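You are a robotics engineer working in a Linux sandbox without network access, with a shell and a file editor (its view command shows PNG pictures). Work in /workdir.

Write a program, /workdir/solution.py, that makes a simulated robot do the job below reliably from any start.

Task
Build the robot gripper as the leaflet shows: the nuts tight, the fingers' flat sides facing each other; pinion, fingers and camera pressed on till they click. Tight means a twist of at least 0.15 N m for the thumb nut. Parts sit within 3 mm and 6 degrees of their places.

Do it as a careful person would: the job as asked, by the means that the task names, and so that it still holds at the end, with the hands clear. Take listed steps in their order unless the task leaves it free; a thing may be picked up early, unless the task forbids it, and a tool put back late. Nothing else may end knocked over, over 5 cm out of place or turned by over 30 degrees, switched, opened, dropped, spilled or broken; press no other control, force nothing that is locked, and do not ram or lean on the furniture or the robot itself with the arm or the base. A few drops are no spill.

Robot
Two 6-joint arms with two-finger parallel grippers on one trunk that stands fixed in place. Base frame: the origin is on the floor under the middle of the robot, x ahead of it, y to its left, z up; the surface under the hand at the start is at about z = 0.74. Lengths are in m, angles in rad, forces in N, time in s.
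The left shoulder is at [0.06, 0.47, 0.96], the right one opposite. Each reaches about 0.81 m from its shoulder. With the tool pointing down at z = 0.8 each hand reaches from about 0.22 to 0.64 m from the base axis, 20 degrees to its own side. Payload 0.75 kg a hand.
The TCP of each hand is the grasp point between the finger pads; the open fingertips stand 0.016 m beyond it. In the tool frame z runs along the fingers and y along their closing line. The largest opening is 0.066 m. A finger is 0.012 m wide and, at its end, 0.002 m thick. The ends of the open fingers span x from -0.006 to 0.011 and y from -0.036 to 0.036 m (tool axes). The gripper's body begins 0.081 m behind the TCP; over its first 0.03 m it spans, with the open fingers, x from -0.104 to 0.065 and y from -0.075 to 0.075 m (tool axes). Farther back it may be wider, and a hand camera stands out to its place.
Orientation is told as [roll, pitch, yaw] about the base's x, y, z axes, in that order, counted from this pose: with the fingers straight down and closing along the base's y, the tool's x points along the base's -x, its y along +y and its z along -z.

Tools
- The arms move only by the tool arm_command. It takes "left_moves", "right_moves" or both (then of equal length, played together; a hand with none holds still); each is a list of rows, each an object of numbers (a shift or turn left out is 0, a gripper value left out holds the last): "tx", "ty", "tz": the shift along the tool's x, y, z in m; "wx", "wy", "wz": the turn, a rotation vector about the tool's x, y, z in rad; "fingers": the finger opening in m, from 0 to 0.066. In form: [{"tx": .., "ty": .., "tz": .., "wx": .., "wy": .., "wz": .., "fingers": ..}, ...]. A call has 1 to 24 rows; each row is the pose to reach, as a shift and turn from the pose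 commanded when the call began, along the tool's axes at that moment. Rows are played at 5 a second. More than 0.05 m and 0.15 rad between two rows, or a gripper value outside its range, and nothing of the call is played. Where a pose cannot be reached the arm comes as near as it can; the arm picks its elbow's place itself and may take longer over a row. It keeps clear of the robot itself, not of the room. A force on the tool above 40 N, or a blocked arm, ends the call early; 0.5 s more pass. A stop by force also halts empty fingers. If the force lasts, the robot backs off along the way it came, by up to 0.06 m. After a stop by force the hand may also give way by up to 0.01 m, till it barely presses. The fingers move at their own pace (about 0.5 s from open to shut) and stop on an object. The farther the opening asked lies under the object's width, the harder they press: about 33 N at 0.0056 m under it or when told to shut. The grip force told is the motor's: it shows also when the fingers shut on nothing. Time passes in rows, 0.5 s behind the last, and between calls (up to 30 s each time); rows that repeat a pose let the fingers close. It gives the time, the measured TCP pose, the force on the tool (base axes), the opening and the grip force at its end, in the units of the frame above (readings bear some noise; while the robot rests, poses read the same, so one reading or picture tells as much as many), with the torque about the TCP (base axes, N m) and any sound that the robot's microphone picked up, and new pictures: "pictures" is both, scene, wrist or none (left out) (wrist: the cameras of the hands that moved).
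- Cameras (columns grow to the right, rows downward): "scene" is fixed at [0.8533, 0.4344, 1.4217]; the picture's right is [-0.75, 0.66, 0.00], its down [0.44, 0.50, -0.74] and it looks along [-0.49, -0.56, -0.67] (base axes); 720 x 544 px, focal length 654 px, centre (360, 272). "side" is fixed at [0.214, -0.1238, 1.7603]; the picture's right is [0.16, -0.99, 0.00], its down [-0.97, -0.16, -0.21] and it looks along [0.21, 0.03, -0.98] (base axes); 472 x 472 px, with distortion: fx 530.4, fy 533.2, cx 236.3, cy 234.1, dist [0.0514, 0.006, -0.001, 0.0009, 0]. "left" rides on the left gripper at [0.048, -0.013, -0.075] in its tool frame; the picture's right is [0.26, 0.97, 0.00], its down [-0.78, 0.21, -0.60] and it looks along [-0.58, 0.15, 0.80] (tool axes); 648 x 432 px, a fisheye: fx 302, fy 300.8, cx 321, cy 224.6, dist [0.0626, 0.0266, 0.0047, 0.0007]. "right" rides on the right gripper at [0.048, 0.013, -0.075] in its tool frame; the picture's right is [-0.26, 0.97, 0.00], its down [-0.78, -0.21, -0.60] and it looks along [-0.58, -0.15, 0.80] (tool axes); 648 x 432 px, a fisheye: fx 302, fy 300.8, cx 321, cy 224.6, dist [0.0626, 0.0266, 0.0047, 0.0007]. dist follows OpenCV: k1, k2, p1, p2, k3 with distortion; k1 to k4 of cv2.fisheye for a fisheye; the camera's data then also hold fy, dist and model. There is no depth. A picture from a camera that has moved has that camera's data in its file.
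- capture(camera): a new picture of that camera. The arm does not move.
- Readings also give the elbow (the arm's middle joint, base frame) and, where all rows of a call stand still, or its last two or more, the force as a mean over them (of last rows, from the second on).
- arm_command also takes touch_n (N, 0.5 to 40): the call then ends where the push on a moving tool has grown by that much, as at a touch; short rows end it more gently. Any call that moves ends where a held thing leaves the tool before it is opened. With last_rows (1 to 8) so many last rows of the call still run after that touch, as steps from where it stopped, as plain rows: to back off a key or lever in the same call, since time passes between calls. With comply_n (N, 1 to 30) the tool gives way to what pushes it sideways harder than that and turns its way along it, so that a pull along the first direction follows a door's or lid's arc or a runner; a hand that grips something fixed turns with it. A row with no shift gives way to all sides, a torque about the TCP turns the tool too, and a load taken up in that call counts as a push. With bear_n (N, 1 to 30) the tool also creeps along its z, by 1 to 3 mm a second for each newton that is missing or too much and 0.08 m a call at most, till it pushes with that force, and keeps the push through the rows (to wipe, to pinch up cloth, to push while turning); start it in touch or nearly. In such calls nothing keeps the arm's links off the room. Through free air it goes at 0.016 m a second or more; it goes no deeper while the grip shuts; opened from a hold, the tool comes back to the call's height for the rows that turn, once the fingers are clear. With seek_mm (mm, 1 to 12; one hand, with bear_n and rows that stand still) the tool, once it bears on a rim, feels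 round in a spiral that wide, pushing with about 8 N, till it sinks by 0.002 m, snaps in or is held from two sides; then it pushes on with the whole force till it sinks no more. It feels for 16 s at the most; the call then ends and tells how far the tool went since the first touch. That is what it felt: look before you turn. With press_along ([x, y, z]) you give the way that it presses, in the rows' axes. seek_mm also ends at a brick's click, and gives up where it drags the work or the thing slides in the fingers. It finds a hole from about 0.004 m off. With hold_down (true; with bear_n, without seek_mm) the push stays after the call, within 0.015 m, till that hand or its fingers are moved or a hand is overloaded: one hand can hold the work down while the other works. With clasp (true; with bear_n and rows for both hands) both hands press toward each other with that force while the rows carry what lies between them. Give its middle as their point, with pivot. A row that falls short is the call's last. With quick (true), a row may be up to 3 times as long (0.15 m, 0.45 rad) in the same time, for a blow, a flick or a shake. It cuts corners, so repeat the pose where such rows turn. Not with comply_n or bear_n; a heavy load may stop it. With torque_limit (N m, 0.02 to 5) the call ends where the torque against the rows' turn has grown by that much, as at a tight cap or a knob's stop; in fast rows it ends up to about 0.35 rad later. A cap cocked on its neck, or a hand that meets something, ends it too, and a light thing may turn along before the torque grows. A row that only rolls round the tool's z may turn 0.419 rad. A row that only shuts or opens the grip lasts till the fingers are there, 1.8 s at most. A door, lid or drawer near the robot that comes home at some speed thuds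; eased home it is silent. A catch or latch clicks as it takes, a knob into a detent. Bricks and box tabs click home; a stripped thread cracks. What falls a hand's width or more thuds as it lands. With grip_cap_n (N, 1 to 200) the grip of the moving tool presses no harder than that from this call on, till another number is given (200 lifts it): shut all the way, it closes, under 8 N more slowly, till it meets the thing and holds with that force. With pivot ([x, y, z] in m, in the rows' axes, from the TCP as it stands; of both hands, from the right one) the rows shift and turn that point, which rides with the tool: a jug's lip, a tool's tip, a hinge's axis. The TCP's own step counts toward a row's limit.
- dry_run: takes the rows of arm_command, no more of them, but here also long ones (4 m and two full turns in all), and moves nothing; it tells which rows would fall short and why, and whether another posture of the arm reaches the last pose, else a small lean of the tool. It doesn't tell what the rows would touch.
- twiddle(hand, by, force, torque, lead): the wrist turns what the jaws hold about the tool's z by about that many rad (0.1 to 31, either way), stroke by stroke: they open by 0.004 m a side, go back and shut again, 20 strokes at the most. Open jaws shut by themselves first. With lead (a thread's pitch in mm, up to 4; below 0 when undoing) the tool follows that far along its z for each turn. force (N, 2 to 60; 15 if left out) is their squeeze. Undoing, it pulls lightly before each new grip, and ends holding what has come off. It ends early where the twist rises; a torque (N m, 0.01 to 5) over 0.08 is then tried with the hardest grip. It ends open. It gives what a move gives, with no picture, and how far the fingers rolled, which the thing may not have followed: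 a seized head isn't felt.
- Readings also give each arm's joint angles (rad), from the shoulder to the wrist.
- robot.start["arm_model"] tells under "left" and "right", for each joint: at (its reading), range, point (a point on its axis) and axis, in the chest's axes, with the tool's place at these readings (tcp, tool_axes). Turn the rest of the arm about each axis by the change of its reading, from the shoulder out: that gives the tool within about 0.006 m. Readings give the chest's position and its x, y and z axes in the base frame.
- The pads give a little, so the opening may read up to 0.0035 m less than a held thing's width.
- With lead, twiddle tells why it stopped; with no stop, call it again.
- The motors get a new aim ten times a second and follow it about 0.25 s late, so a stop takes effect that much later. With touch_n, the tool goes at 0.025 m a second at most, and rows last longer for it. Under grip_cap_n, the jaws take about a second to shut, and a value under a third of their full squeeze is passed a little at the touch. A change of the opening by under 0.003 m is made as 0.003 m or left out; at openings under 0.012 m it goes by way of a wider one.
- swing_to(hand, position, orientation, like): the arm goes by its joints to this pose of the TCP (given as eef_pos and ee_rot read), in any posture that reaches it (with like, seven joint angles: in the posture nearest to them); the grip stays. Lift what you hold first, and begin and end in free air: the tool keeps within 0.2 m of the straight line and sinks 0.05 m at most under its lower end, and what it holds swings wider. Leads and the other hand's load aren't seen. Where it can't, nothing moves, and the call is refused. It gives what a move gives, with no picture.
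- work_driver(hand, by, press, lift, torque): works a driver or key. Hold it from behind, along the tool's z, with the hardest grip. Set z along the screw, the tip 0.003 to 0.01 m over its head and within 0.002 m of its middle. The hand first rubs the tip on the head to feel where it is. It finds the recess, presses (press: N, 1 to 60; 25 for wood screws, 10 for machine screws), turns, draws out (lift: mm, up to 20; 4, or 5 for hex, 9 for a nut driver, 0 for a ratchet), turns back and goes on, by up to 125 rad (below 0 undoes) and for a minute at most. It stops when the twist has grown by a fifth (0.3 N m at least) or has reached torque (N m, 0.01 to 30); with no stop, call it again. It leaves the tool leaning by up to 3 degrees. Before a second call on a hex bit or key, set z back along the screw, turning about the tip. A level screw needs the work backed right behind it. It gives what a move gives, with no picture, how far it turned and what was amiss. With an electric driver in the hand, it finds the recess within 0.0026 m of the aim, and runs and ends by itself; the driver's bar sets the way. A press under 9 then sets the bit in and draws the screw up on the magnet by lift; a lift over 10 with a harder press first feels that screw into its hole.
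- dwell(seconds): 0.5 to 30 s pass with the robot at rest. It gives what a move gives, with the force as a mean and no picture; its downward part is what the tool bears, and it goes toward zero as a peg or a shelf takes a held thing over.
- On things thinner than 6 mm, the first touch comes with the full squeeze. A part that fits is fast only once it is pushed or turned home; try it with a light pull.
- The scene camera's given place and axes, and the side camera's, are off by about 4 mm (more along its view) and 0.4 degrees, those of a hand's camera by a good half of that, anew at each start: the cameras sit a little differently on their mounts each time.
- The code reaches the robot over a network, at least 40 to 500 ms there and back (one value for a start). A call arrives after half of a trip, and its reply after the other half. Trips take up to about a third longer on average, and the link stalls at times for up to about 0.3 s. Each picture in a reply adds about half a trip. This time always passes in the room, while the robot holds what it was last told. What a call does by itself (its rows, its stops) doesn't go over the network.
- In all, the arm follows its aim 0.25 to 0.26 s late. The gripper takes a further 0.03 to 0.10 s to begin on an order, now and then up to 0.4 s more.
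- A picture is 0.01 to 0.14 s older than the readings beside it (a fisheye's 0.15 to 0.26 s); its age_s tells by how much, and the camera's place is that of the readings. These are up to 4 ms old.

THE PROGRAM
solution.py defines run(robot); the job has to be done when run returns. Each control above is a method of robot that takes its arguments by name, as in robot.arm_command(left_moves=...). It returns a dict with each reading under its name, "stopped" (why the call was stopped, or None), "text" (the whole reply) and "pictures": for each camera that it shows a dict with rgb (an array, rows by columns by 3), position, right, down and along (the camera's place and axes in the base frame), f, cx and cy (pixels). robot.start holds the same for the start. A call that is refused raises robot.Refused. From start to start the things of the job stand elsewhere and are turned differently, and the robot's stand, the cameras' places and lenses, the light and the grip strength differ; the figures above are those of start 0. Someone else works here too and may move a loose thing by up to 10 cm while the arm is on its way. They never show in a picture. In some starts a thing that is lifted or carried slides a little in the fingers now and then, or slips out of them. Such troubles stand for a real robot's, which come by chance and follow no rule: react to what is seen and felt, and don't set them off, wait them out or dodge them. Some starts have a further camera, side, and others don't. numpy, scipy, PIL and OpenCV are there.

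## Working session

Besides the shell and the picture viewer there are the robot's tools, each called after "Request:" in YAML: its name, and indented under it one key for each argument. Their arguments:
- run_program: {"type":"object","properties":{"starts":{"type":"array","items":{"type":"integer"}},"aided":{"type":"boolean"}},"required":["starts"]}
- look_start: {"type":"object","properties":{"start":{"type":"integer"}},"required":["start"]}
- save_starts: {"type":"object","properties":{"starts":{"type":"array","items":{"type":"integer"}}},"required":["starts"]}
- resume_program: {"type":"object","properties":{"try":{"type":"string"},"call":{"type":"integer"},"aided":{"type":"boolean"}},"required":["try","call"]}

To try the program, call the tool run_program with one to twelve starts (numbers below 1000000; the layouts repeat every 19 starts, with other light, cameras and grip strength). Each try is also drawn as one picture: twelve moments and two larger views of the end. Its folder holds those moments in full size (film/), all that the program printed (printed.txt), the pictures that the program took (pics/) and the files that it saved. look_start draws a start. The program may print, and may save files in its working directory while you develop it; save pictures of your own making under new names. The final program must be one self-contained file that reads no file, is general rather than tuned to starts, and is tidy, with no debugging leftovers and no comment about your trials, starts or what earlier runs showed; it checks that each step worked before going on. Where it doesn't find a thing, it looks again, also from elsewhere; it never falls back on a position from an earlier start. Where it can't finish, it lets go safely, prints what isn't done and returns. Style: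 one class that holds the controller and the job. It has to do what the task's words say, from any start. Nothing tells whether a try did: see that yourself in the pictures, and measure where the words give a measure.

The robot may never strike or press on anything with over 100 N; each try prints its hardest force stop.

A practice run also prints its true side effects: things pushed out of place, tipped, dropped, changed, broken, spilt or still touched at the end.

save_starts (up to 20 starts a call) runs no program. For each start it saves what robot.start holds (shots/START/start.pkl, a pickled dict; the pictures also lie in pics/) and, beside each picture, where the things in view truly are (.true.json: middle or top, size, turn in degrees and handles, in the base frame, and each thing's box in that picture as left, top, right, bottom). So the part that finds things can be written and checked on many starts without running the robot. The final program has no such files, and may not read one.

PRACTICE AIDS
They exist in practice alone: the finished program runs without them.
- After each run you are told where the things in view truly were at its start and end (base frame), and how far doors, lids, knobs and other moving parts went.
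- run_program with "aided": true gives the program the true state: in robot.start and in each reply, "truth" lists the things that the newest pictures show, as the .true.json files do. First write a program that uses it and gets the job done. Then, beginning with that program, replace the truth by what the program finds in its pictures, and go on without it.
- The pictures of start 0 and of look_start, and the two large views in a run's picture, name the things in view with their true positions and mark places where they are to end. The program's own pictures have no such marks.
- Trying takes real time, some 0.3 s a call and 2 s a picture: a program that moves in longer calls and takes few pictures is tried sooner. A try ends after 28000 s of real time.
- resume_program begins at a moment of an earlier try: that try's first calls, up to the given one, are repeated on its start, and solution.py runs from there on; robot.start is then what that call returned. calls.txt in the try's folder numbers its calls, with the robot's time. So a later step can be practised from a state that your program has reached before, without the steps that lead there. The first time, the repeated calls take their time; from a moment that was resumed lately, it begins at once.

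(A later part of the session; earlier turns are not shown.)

```bash
cd /workdir; grep -v -i "warn\|arccos" tmp/plan.txt | tail -60; ps aux | grep t_plan | head -3; wc -l src/*.py
```

```text
stock 1 16 8s
   servo score 0.86 sup 0.65 [-6.  9. -3.] tilt 0 true 0
   track score 1.17 sup 0.92 [-9.  6. -3.] tilt 0 true 0
   keeper score 0.98 sup 0.77 [-8.  9. -2.] tilt 0 true 0
   keeper score 1.06 sup 0.71 [-9.  9. -2.] tilt 0 true 0
   pinion score 0.86 sup 0.77 [-12.   5.  -0.] tilt 101 true 102
   camera score 0.99 sup 0.73 [-7.  7. -2.] tilt 0 true 0
start 1: pinion[l27>75 c4.3 5s] nut[r0>0 l7>7 c0.1 18s] 93s
multiprocessing.pool.RemoteTraceback: 
"""
Traceback (most recent call last):
  File "/workdir/dev/t_plan.py", line 33, in job
    out+='%s%d>%d'%(P.arm.name[0],tl(part.pose),tl(P.place))+(' ' if not P.final else ' c%.1f'%c.cost[0]); part.pose=P.place
         ~~~~~~~~~^~~~~~~~~~~~~~~~~~~~~~~~~~~~~~~~~~~~~~~~~~
ValueError: cannot convert float NaN to integer
"""

The above exception was the direct cause of the following exception:

Traceback (most recent call last):
  File "/workdir/dev/t_plan.py", line 42, in <module>
    for x in Pool(2).imap(job,rs): print(x,end='',flush=True)
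             ~~~~~~~~~~~~^^^^^^^^
ValueError: cannot convert float NaN to integer

real	2m8.549s
user	3m44.187s
sys	0m1.666s
agent     5702  0.0  0.0   4320  2644 ?        S    11:15   0:00 grep t_plan
   238 src/a_geo.py
   238 src/b_vision.py
   119 src/c_arm.py
   242 src/d_kit.py
   378 src/e_core.py
   260 src/f_find.py
   106 src/g_plan.py
   122 src/h_hand.py
   208 src/i_fit.py
   124 src/j_nut.py
    50 src/k_job.py
  2085 total
```

```bash
cd /workdir; cat src/a_geo.py src/b_vision.py
```

```text
import itertools
from types import SimpleNamespace as Rec
import cv2
import numpy as np
from scipy.optimize import least_squares
from scipy.spatial import ConvexHull
from scipy.spatial.transform import Rotation

MM = 0.001
UP = np.array([0.0, 0.0, 1.0])


# ---------------------------------------------------------------- rigid motions

def unit(v):
    v = np.asarray(v, float)
    return v / (np.linalg.norm(v, axis=-1, keepdims=True) + 1e-12)


def turn(w):
    """Rotation matrix of a rotation vector."""
    return cv2.Rodrigues(np.array(w, float))[0]


def turn_vector(R):
    return Rotation.from_matrix(R).as_rotvec()


def angle_of(R):
    return float(np.arccos(np.clip((np.trace(R[:3, :3]) - 1) / 2, -1, 1)))


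def rot_x(a):
    return turn([a, 0, 0])


def rot_y(a):
    return turn([0, a, 0])


def rot_z(a):
    return turn([0, 0, a])


def pose(R=None, p=None):
    M = np.eye(4)
    if R is not None:
        M[:3, :3] = R
    if p is not None:
        M[:3, 3] = p
    return M


def shift(p):
    return pose(None, p)


def inverse(M):
    return np.linalg.inv(M)


def move(M, points):
    return np.asarray(points) @ M[:3, :3].T + M[:3, 3]


def twist(x):
    """Pose of a six-vector: shift, then rotation vector."""
    return pose(turn(x[3:6]), x[:3])


def twist_of(M):
    return np.r_[M[:3, 3], turn_vector(M[:3, :3])]


# ---------------------------------------------------------------- cameras

def lens_of(picture):
    return Rec(f=np.array([picture['f'], picture.get('fy', picture['f'])]),
               c=np.array([picture['cx'], picture['cy']]),
               k=np.array(picture.get('dist', np.zeros(5)), float),
               fisheye=picture.get('model') == 'fisheye')


def place_of(picture):
    u, _, vt = np.linalg.svd(np.array([picture['right'], picture['down'], picture['along']], float).T)
    return pose(u @ vt, picture['position'])


def project(lens, points):
    """Pixels of points given in the camera's axes."""
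    x, y, z, k = points[..., 0], points[..., 1], points[..., 2], lens.k
    if lens.fisheye:
        r = np.hypot(x, y) + 1e-12
        t = np.arctan2(r, z)
        s = t * t
        g = t * (1 + s * (k[0] + s * (k[1] + s * (k[2] + s * k[3])))) / r
        return np.stack([x * g, y * g], -1) * lens.f + lens.c
    z = np.maximum(z, 1e-3)
    x, y = x / z, y / z
    s = x * x + y * y
    g = 1 + s * (k[0] + s * (k[1] + s * k[4]))
    return np.stack([x * g + 2 * k[2] * x * y + k[3] * (s + 2 * x * x),
                     y * g + k[2] * (s + 2 * y * y) + 2 * k[3] * x * y], -1) * lens.f + lens.c


def rays(lens, pixels):
    """Unit rays, in the camera's axes, through pixels."""
    q, k = (np.asarray(pixels, float) - lens.c) / lens.f, lens.k
    if lens.fisheye:
        d = np.linalg.norm(q, axis=-1) + 1e-12
        t = d.copy()
        for _ in range(6):
            s = t * t
            t = t - ((t * (1 + s * (k[0] + s * (k[1] + s * (k[2] + s * k[3])))) - d)
                     / (1 + s * (3 * k[0] + s * (5 * k[1] + s * (7 * k[2] + s * 9 * k[3])))))
        return np.concatenate([q * (np.sin(t) / d)[..., None], np.cos(t)[..., None]], -1)
    v = np.concatenate([q, np.ones(q.shape[:-1] + (1,))], -1)
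    for _ in range(6):
        v[..., :2] += q - (project(lens, v) - lens.c) / lens.f
    return unit(v)


def pixel_jacobian(lens, points):
    """Pixels, and their derivatives by the points (n, 2, 3)."""
    px = project(lens, points)
    return px, np.stack([(project(lens, points + 1e-6 * e) - px) * 1e6 for e in np.eye(3)], -1)


def sample(image, px):
    """Bilinear samples of an image at an (n, m, 2) array of pixels."""
    return cv2.remap(image, px.astype(np.float32), None, cv2.INTER_LINEAR, borderMode=cv2.BORDER_REPLICATE)


# ---------------------------------------------------------------- shapes (given in mm, kept in m)

def outline(x0, x1, y0, y1, z, r=0.0):
    """A rectangle at height z, with corners rounded by r."""
    corners = [(x1 - r, y1 - r), (x0 + r, y1 - r), (x0 + r, y0 + r), (x1 - r, y0 + r)]
    arc = np.linspace(0, np.pi / 2, 5) if r else [0.0]
    return np.array([(x + r * np.cos(a + i * np.pi / 2), y + r * np.sin(a + i * np.pi / 2), z)
                     for i, (x, y) in enumerate(corners) for a in arc])


def circle(x, y, z, r, n=24):
    a = np.arange(n) * 2 * np.pi / n
    r = r * 2 / (1 + np.cos(np.pi / n))
    return np.stack([x + r * np.cos(a), y + r * np.sin(a), np.full(n, float(z))], -1)


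def block(x0, x1, y0, y1, z0, z1, r=0.0):
    return outline(x0, x1, y0, y1, z0, r), outline(x0, x1, y0, y1, z1, r)


def rod(x, y, r, z0, z1, r1=None):
    return circle(x, y, z0, r), circle(x, y, z1, r if r1 is None else r1)


def frame(outer, inner, z0, z1):
    """Four walls between two rectangles (x0, x1, y0, y1)."""
    (a, b, c, d), (e, f, g, h) = outer, inner
    return [block(a, e, c, d, z0, z1), block(f, b, c, d, z0, z1),
            block(a, b, c, g, z0, z1), block(a, b, h, d, z0, z1)]


def depth_in(shape, points):
    """How far points lie inside a shape; outside, minus a lower bound of their distance."""
    h = points @ shape.normals.T - shape.offsets
    return -np.maximum.reduceat(h, shape.starts, axis=-1).min(-1)


def make_shape(solids, rings=(), step=1.0, colours=()):
    """A body of convex solids (bottom and top polygon each), with points along all its edges.

    rings are rims of holes: (polygon, sign of the z normal of the face they lie in).
    colours: the body's main colour, then others that it shows or may be taken for."""
    vertices, normals, offsets, starts, edges = [], [], [], [], []
    for low, high in solids:
        n, first = len(low), len(vertices)
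        vertices += [*low, *high]
        side = unit(np.cross(np.roll(low, -1, 0) - low + np.roll(high, -1, 0) - high,
                             high - low + np.roll(high - low, -1, 0)))
        starts.append(len(normals))
        normals += [*side, -UP, UP]
        offsets += [*(side * low).sum(1), -low[0, 2], high[0, 2]]
        for i in range(n):
            j = (i + 1) % n
            edges += [(first + i, first + j, side[i], -UP, 0), (first + n + i, first + n + j, side[i], UP, 0),
                      (first + i, first + n + i, side[i], side[i - 1], int(side[i] @ side[i - 1] > 0.9))]
    for ring, sign in rings:
        n, first = len(ring), len(vertices)
        vertices += [*ring]
        edges += [(first + i, first + (i + 1) % n, sign * UP, sign * UP, 2) for i in range(n)]
    V = np.array(vertices) * MM
    shape = Rec(corners=np.vstack([np.vstack(s) for s in solids]) * MM, normals=np.array(normals),
                offsets=np.array(offsets) * MM, starts=np.array(starts), colours=colours)
    ends = np.cumsum([0] + [2 * len(low) for low, _ in solids])
    shape.slices = [slice(i, j) for i, j in zip(ends, ends[1:])]
    low, high = shape.corners.min(0), shape.corners.max(0)
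    shape.low, shape.high = low, high
    shape.middle, shape.radius = (low + high) / 2, np.linalg.norm(high - low) / 2
    a, b, n1, n2, kind = (np.array(column) for column in zip(*edges))
    count = np.maximum(1, np.round(np.linalg.norm(V[b] - V[a], axis=1) / (step * MM))).astype(int)
    edge = np.repeat(np.arange(len(a)), count)
    along = np.concatenate([(np.arange(c) + 0.5) / c for c in count])[:, None]
    a, b, n1, n2, kind = a[edge], b[edge], n1[edge], n2[edge], kind[edge]
    P = V[a] * (1 - along) + V[b] * along
    inside = sum(depth_in(shape, P + 0.05 * MM * (i * n1 + j * n2)) > 0 for i in (-1, 1) for j in (-1, 1))
    keep = (kind == 2) | np.where(kind == 1, depth_in(shape, P + 0.05 * MM * (n1 + n2)) < 0, inside % 2 == 1)
    keep[np.setdiff1d(np.flatnonzero(keep), np.flatnonzero(keep)[
        np.unique(np.round(P[keep] / (0.3 * step * MM)), axis=0, return_index=True)[1]])] = False
    shape.points, shape.tangents = P[keep], unit(V[b] - V[a])[keep]
    shape.n1, shape.n2, shape.kind, shape.edge = n1[keep], n2[keep], kind[keep], edge[keep]
    shape.convex = (inside == 1)[keep] | (shape.kind == 1)
    return shape


def entry(shape, eye, ways, skin=0.0):
    """In multiples of some ways, how far from an eye they meet a shape (all in its axes); infinite where they miss."""
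    out = np.full(len(ways), np.inf, np.float32)
    near = np.linalg.norm(np.cross(unit(ways), shape.middle - eye), axis=1) < shape.radius + abs(skin)
    if near.any():
        slope = (ways[near] @ shape.normals.T).astype(np.float32)
        slope[np.abs(slope) < 1e-9] = 1e-9
        t = (shape.offsets - skin - shape.normals @ eye).astype(np.float32) / slope
        enter = np.maximum.reduceat(np.where(slope < 0, t, np.float32(0)), shape.starts, axis=1)
        leave = np.minimum.reduceat(np.where(slope > 0, t, np.float32(np.inf)), shape.starts, axis=1)
        out[near] = np.where(enter < leave, enter, np.inf).min(1)
    return out


def entries(things, eye, ways):
    """The same for each of some (shape, pose)."""
    return np.array([entry(shape, (eye - M[:3, 3]) @ M[:3, :3], ways @ M[:3, :3]) for shape, M in things])


def blocked(shape, eye, points, skin=0.15 * MM):
    """Which points the shape hides from the eye (all in the shape's axes)."""
    return entry(shape, eye, points - eye, skin) < 1
from a_geo import *


# ---------------------------------------------------------------- pictures

MAT_COLOUR = np.array([150, 180, 205], np.float32)


def make_view(picture):
    """A picture with its lens and place; covers are (shape, pose in the camera's axes, margin) of what hides it."""
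    image = cv2.GaussianBlur(np.asarray(picture['rgb']).astype(np.float32), (0, 0), 0.7)
    return Rec(image=image, lens=lens_of(picture), camera=place_of(picture), gain=np.ones(3, np.float32),
               covers=[], arm=None)


def in_picture(view, points):
    """Pixels of points given in the camera's axes, and which of them lie in the picture."""
    px = project(view.lens, points)
    h, w = view.image.shape[:2]
    inside = (points[..., 2] > 0.01) & (px > 3).all(-1) & (px < (w - 4, h - 4)).all(-1)
    if view.lens.fisheye:
        inside &= np.linalg.norm(px - view.lens.c, axis=-1) < 0.54 * w
    return px, inside


def likeness(rgb, colour):
    """From -1 to 1: how well balanced pixels match one of the kit's colours."""
    logs = np.log(rgb + 8)
    u, v, light = logs[..., 0] - logs[..., 1], logs[..., 2] - logs[..., 1], rgb.max(-1)
    tests = {
        'red': lambda: [(u - 0.55) / 0.25, (v + 0.55) / 0.2],
        'blue': lambda: [(v - 0.4) / 0.12],
        'yellow': lambda: [(-v - 0.9 * u - 0.32) / 0.1, (0.36 - 0.15 * v - u) / 0.08],
        'orange': lambda: [(u - 0.34 + 0.15 * v) / 0.08, (-v - 0.35) / 0.15],
        'black': lambda: [(np.maximum(58, 118 - 190 * np.abs(u - v)) - light) / 15, (0.4 - np.abs(u)) / 0.1],
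        'grey': lambda: [(np.clip(300 - 1300 * np.abs(u - v + 0.04), 58, 165) - light) / 15, (0.3 - np.abs(u)) / 0.1],
        'white': lambda: [(light - 90) / 20, (u - v + 0.14) / 0.07, (0.28 - u + v) / 0.07],
        'mat': lambda: [(light - 100) / 20, (v - u - 0.17) / 0.06, (0.55 - v + u) / 0.1],
    }
    return np.clip(np.minimum.reduce(tests[colour]()), -1, 1).astype(np.float32)


def seen_edges(view, shape, M, covers):
    """Indices of the edge points that a view shows of a shape at M; poses are in the camera's axes."""
    eye = inverse(M)[:3, 3]
    d = unit(eye - shape.points)
    f1, f2 = (d * shape.n1).sum(1), (d * shape.n2).sum(1)
    facing = np.where(shape.kind == 1, f1 * f2 < 0, np.maximum(f1, f2) > 0.03)
    i = np.flatnonzero(facing | ~shape.convex & (shape.kind == 0))
    i = i[in_picture(view, move(M, shape.points[i]))[1]]
    for other, N, margin in covers:
        back = inverse(N)
        i = i[~blocked(other, back[:3, 3], move(back @ M, shape.points[i]), -margin)]
    return i[~blocked(shape, eye, shape.points[i])]


def contour_sides(shape, eye, i):
    """For edge points on a shape's contour the direction out of it, for the others zero."""
    across = unit(np.cross(shape.tangents[i], shape.points[i] - eye))
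    hit = [blocked(shape, eye, eye + 3 * (shape.points[i] + s * 0.5 * MM * across - eye), 0) for s in (-1, 1)]
    return across * (hit[0].astype(float) - hit[1])[:, None]


def edge_lines(view, points, tangents):
    """Pixels of edge points (camera's axes), the edges' normals there, and the pixels gained along them per metre."""
    px, J = pixel_jacobian(view.lens, points)
    t = unit(np.einsum('nij,nj->ni', J, tangents))
    normal = np.stack([-t[:, 1], t[:, 0]], -1)
    return px, normal, np.einsum('ni,nij->nj', normal, J)


def edge_offsets(view, px, normal, edge, sigma):
    """For each point the offset of the picture's likeliest edge along its normal, and that edge's strength."""
    reach = np.ceil(2.5 * sigma)
    s = np.arange(-reach - 1, reach + 1.01, 0.5)
    colours = sample(view.image, px[:, None] + normal[:, None] * s[None, :, None]) * view.gain
    level = colours.mean(-1)[:, 2:-2]
    colours = (colours / 128) ** 1.4 * 91
    slope = colours[:, 2:] - colours[:, :-2]
    total, count = slope.copy(), np.ones(len(px))
    for k in (1, 2):
        same = edge[k:] == edge[:-k]
        total[k:][same] += slope[:-k][same]
        total[:-k][same] += slope[k:][same]
        count[k:] += same
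        count[:-k] += same
    g = np.sqrt((total ** 2).sum(-1)) / count[:, None]
    left, mid, right, s = g[:, :-2], g[:, 1:-1], g[:, 2:], s[2:-2]
    strength = mid ** 2 / (mid ** 2 + 0.4 * (level + 10) * (level / 128 + 0.01) ** 0.8)
    merit = np.where((mid >= left) & (mid > right), strength * np.exp(-0.5 * (s / sigma) ** 2), 0)
    rows, best = np.arange(len(px)), merit.argmax(1)
    a, b, c = left[rows, best], mid[rows, best], right[rows, best]
    offset = s[best] + 0.25 * np.clip((c - a) / np.maximum(2 * b - a - c, 1e-6), -1, 1)
    return offset, np.where(merit[rows, best] > 0, strength[rows, best], 0)


def colour_offsets(view, px, outward, colour, sigma):
    """For each contour point the offset outward at which the colour ends, and how sharply it does."""
    reach = int(np.ceil(2 * sigma))
    s = np.arange(-reach - 3, reach + 3.01)
    like = likeness(sample(view.image, px[:, None] + outward[:, None] * s[None, :, None]) * view.gain, colour)
    step = (like[:, :-5] + like[:, 1:-4] + like[:, 2:-3] - like[:, 3:-2] - like[:, 4:-1] - like[:, 5:]) / 6
    s = s[2:-3] + 0.5
    best = (step * np.exp(-0.25 * (s / sigma) ** 2)).argmax(1)
    return s[best], np.clip(step[np.arange(len(px)), best], 0, 1)


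def nudged(M, x, about):
    """A pose shifted by x[:3] and turned by x[3:] about a point."""
    R = turn(x[3:])
    return pose(R, about + x[:3] - R @ about) @ M


def fit(bodies, M, sights, spread, sigmas, colour=None, others=()):
    """Refine the pose M of a rigid group of (shape, pose) on the edges in some (view, camera pose).

    spread: how far M may be off, in shift and turn. sigmas: search widths in pixels, round by round;
    with a colour, those over 2 go by that colour's contour. others: (shape, pose) that may stand in front."""
    start, middle = M, move(bodies[0][1], bodies[0][0].middle)
    prior = np.diag(1 / np.asarray(spread, float) ** 2)
    seen, known, support, count = [], np.zeros((6, 6)), 0.0, 0
    for round_, sigma in enumerate(sigmas):
        if round_ % 3 == 0:
            seen = [piece for view, camera in sights for piece in seen_pieces(bodies, M, view, camera, others, colour)]
        about = move(M, middle)
        known, pull, support, count = np.zeros((6, 6)), np.zeros(6), 0.0, 0
        for view, camera, points, tangents, edge, outward in seen:
            to_camera = inverse(camera) @ M
            px, normal, gain = edge_lines(view, move(to_camera, points), tangents @ to_camera[:3, :3].T)
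            if colour and sigma > 2:
                side = np.sign((gain * (outward @ to_camera[:3, :3].T)).sum(1))
                offset, weight = colour_offsets(view, px, normal * side[:, None], colour, sigma)
                offset, weight = offset * side, weight * side ** 2
            else:
                offset, weight = edge_offsets(view, px, normal, edge, sigma)
            support += (weight * np.exp(-0.5 * (offset / 0.7) ** 2)).sum()
            count += len(px)
            weight = weight / (1 + (offset / (0.6 * sigma)) ** 2) / max(2, sigma) ** 2 * 2
            gain = gain @ camera[:3, :3].T
            J = np.hstack([gain, np.cross(move(M, points) - about, gain)])
            known += J.T @ (J * weight[:, None])
            pull += J.T @ (weight * offset)
        gone = np.r_[about - move(start, middle), turn_vector(M[:3, :3] @ start[:3, :3].T)]
        M = nudged(M, np.linalg.solve(known + prior, pull - prior @ gone), about)
    return Rec(pose=M, known=known, support=support / (count + 10), count=count)


def seen_pieces(bodies, M, view, camera, others, colour):
    """The edge points that a view shows of each body of a group, in the group's axes."""
    back = inverse(camera)
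    placed = [(shape, back @ M @ N, 0.3 * MM) for shape, N in bodies]
    front = view.covers + [(shape, back @ N, MM) for shape, N in others]
    for k, (shape, N) in enumerate(bodies):
        i = seen_edges(view, shape, placed[k][1], front + placed[:k] + placed[k + 1:])
        if len(i):
            outward = contour_sides(shape, inverse(placed[k][1])[:3, 3], i) @ N[:3, :3].T if colour else None
            yield view, camera, move(N, shape.points[i]), shape.tangents[i] @ N[:3, :3].T, shape.edge[i], outward


def paint(canvas, shape, M, focal, value=1, grow=0):
    """Draw the silhouette of a shape at M into the middle of a pinhole picture."""
    points = move(M, shape.corners)
    px = points[:, :2] / np.maximum(points[:, 2:], 0.004) * focal + (len(canvas) - 1) / 2
    px = np.clip(px * 16, -3e5, 3e5).astype(np.int32)
    for solid in shape.slices:
        if points[solid, 2].max() > 0.004:
            hull = cv2.convexHull(px[solid])
            cv2.fillConvexPoly(canvas, hull, value, cv2.LINE_8, 4)
            if grow:
                cv2.polylines(canvas, [hull], True, value, 2 * grow, cv2.LINE_8, 4)
    return canvas


def make_patch(view, camera, point, half, size, others=()):
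    """A square pinhole picture round a point, half metres to each side, with a mask of what is not hidden."""
    target = move(inverse(camera), point)
    along = unit(target)
    right = unit(np.cross([0, 1, 0], along))
    axes = pose(np.stack([right, np.cross(along, right), along], 1))
    focal = (size - 1) / 2 * np.linalg.norm(target) / half
    steps = (np.arange(size) - (size - 1) / 2) / focal
    grid = np.stack([*np.meshgrid(steps, steps), np.ones((size, size))], -1)
    px, inside = in_picture(view, grid @ axes[:3, :3].T)
    hidden = np.zeros((size, size), np.uint8)
    for shape, N, _ in view.covers:
        paint(hidden, shape, inverse(axes) @ N, focal, grow=1)
    for shape, N in others:
        paint(hidden, shape, inverse(camera @ axes) @ N, focal)
    return Rec(rgb=sample(view.image, px) * view.gain, free=inside & (hidden == 0), focal=focal, camera=camera @ axes,
               ways=grid.reshape(-1, 3) @ (camera @ axes)[:3, :3].T)


def colour_fills(patch, groups, others):
    """For groups of the same shapes at different poses: how many pixels of a patch would show each group
    against a ground of another colour, and by how many more of these have its colours than not."""
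    eye, colours = patch.camera[:3, 3], [shape.colours[0] for shape, _ in groups[0]]
    ground = entries(others, eye, patch.ways)
    nearest, distance = ground.argmin(0), ground.min(0)
    telling = np.array([patch.free.ravel() & (np.array([colour not in shape.colours for shape, _ in others])[nearest]
                                              | np.isinf(distance)) for colour in colours])
    likes, counts, sums = np.array([likeness(patch.rgb, colour).ravel() for colour in colours]), [], []
    for group in groups:
        own = entries(group, eye, patch.ways)
        shown = (own == own.min(0)) & (own < distance) & telling
        counts.append(shown.sum())
        sums.append(likes[shown].sum())
    return np.array(counts), np.array(sums)


def stencil(shape, M, focal, size):
    """A shape's silhouette and a narrow band round it."""
    inner = paint(np.zeros((size, size), np.uint8), shape, M, focal)
    inner = cv2.erode(inner, np.ones((2, 2), np.uint8), anchor=(0, 0)) | cv2.erode(inner, np.ones((2, 2), np.uint8))
    return inner.astype(np.float32), (cv2.dilate(inner, np.ones((7, 7), np.uint8)) - inner).astype(np.float32)


def match_outlines(patch, colour, shape, poses, size):
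    """Slide the silhouette of each pose over a patch; gives (contrast, pose turned to its best place)."""
    like = likeness(patch.rgb, colour) * patch.free
    eye, back, found = patch.camera[:3, 3], inverse(patch.camera), []
    for M in poses:
        inner, band = stencil(shape, back @ M, patch.focal, size)
        weights = inner / (inner.sum() + 1) - band / (band.sum() + 1)
        _, best, _, place = cv2.minMaxLoc(cv2.matchTemplate(like, weights, cv2.TM_CCORR))
        off = (np.array(place) - (len(like) - size) / 2) / patch.focal
        middle = move(M, shape.middle)
        ray = patch.camera[:3, :3] @ np.r_[off, 1]
        found.append((best / 2, M, eye + unit(ray) * np.linalg.norm(middle - eye) - middle))
    return sorted(found, key=lambda item: -item[0])


def contrast(view, camera, shape, M, colour, others=()):
    """From -1 to 1, how well a shape at M fills a blot of its colour; and how much of it is in sight."""
    patch = make_patch(view, camera, move(M, shape.middle), 1.25 * shape.radius, 96, others)
    inner, band = stencil(shape, inverse(patch.camera) @ M, patch.focal, 96)
    like, inner_seen, band_seen = likeness(patch.rgb, colour), inner * patch.free, band * patch.free
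    return Rec(inside=(like * inner_seen).sum() / (inner_seen.sum() + 5), seen=inner_seen.sum() / (inner.sum() + 1),
               outside=(like * band_seen).sum() / (band_seen.sum() + 5))
```

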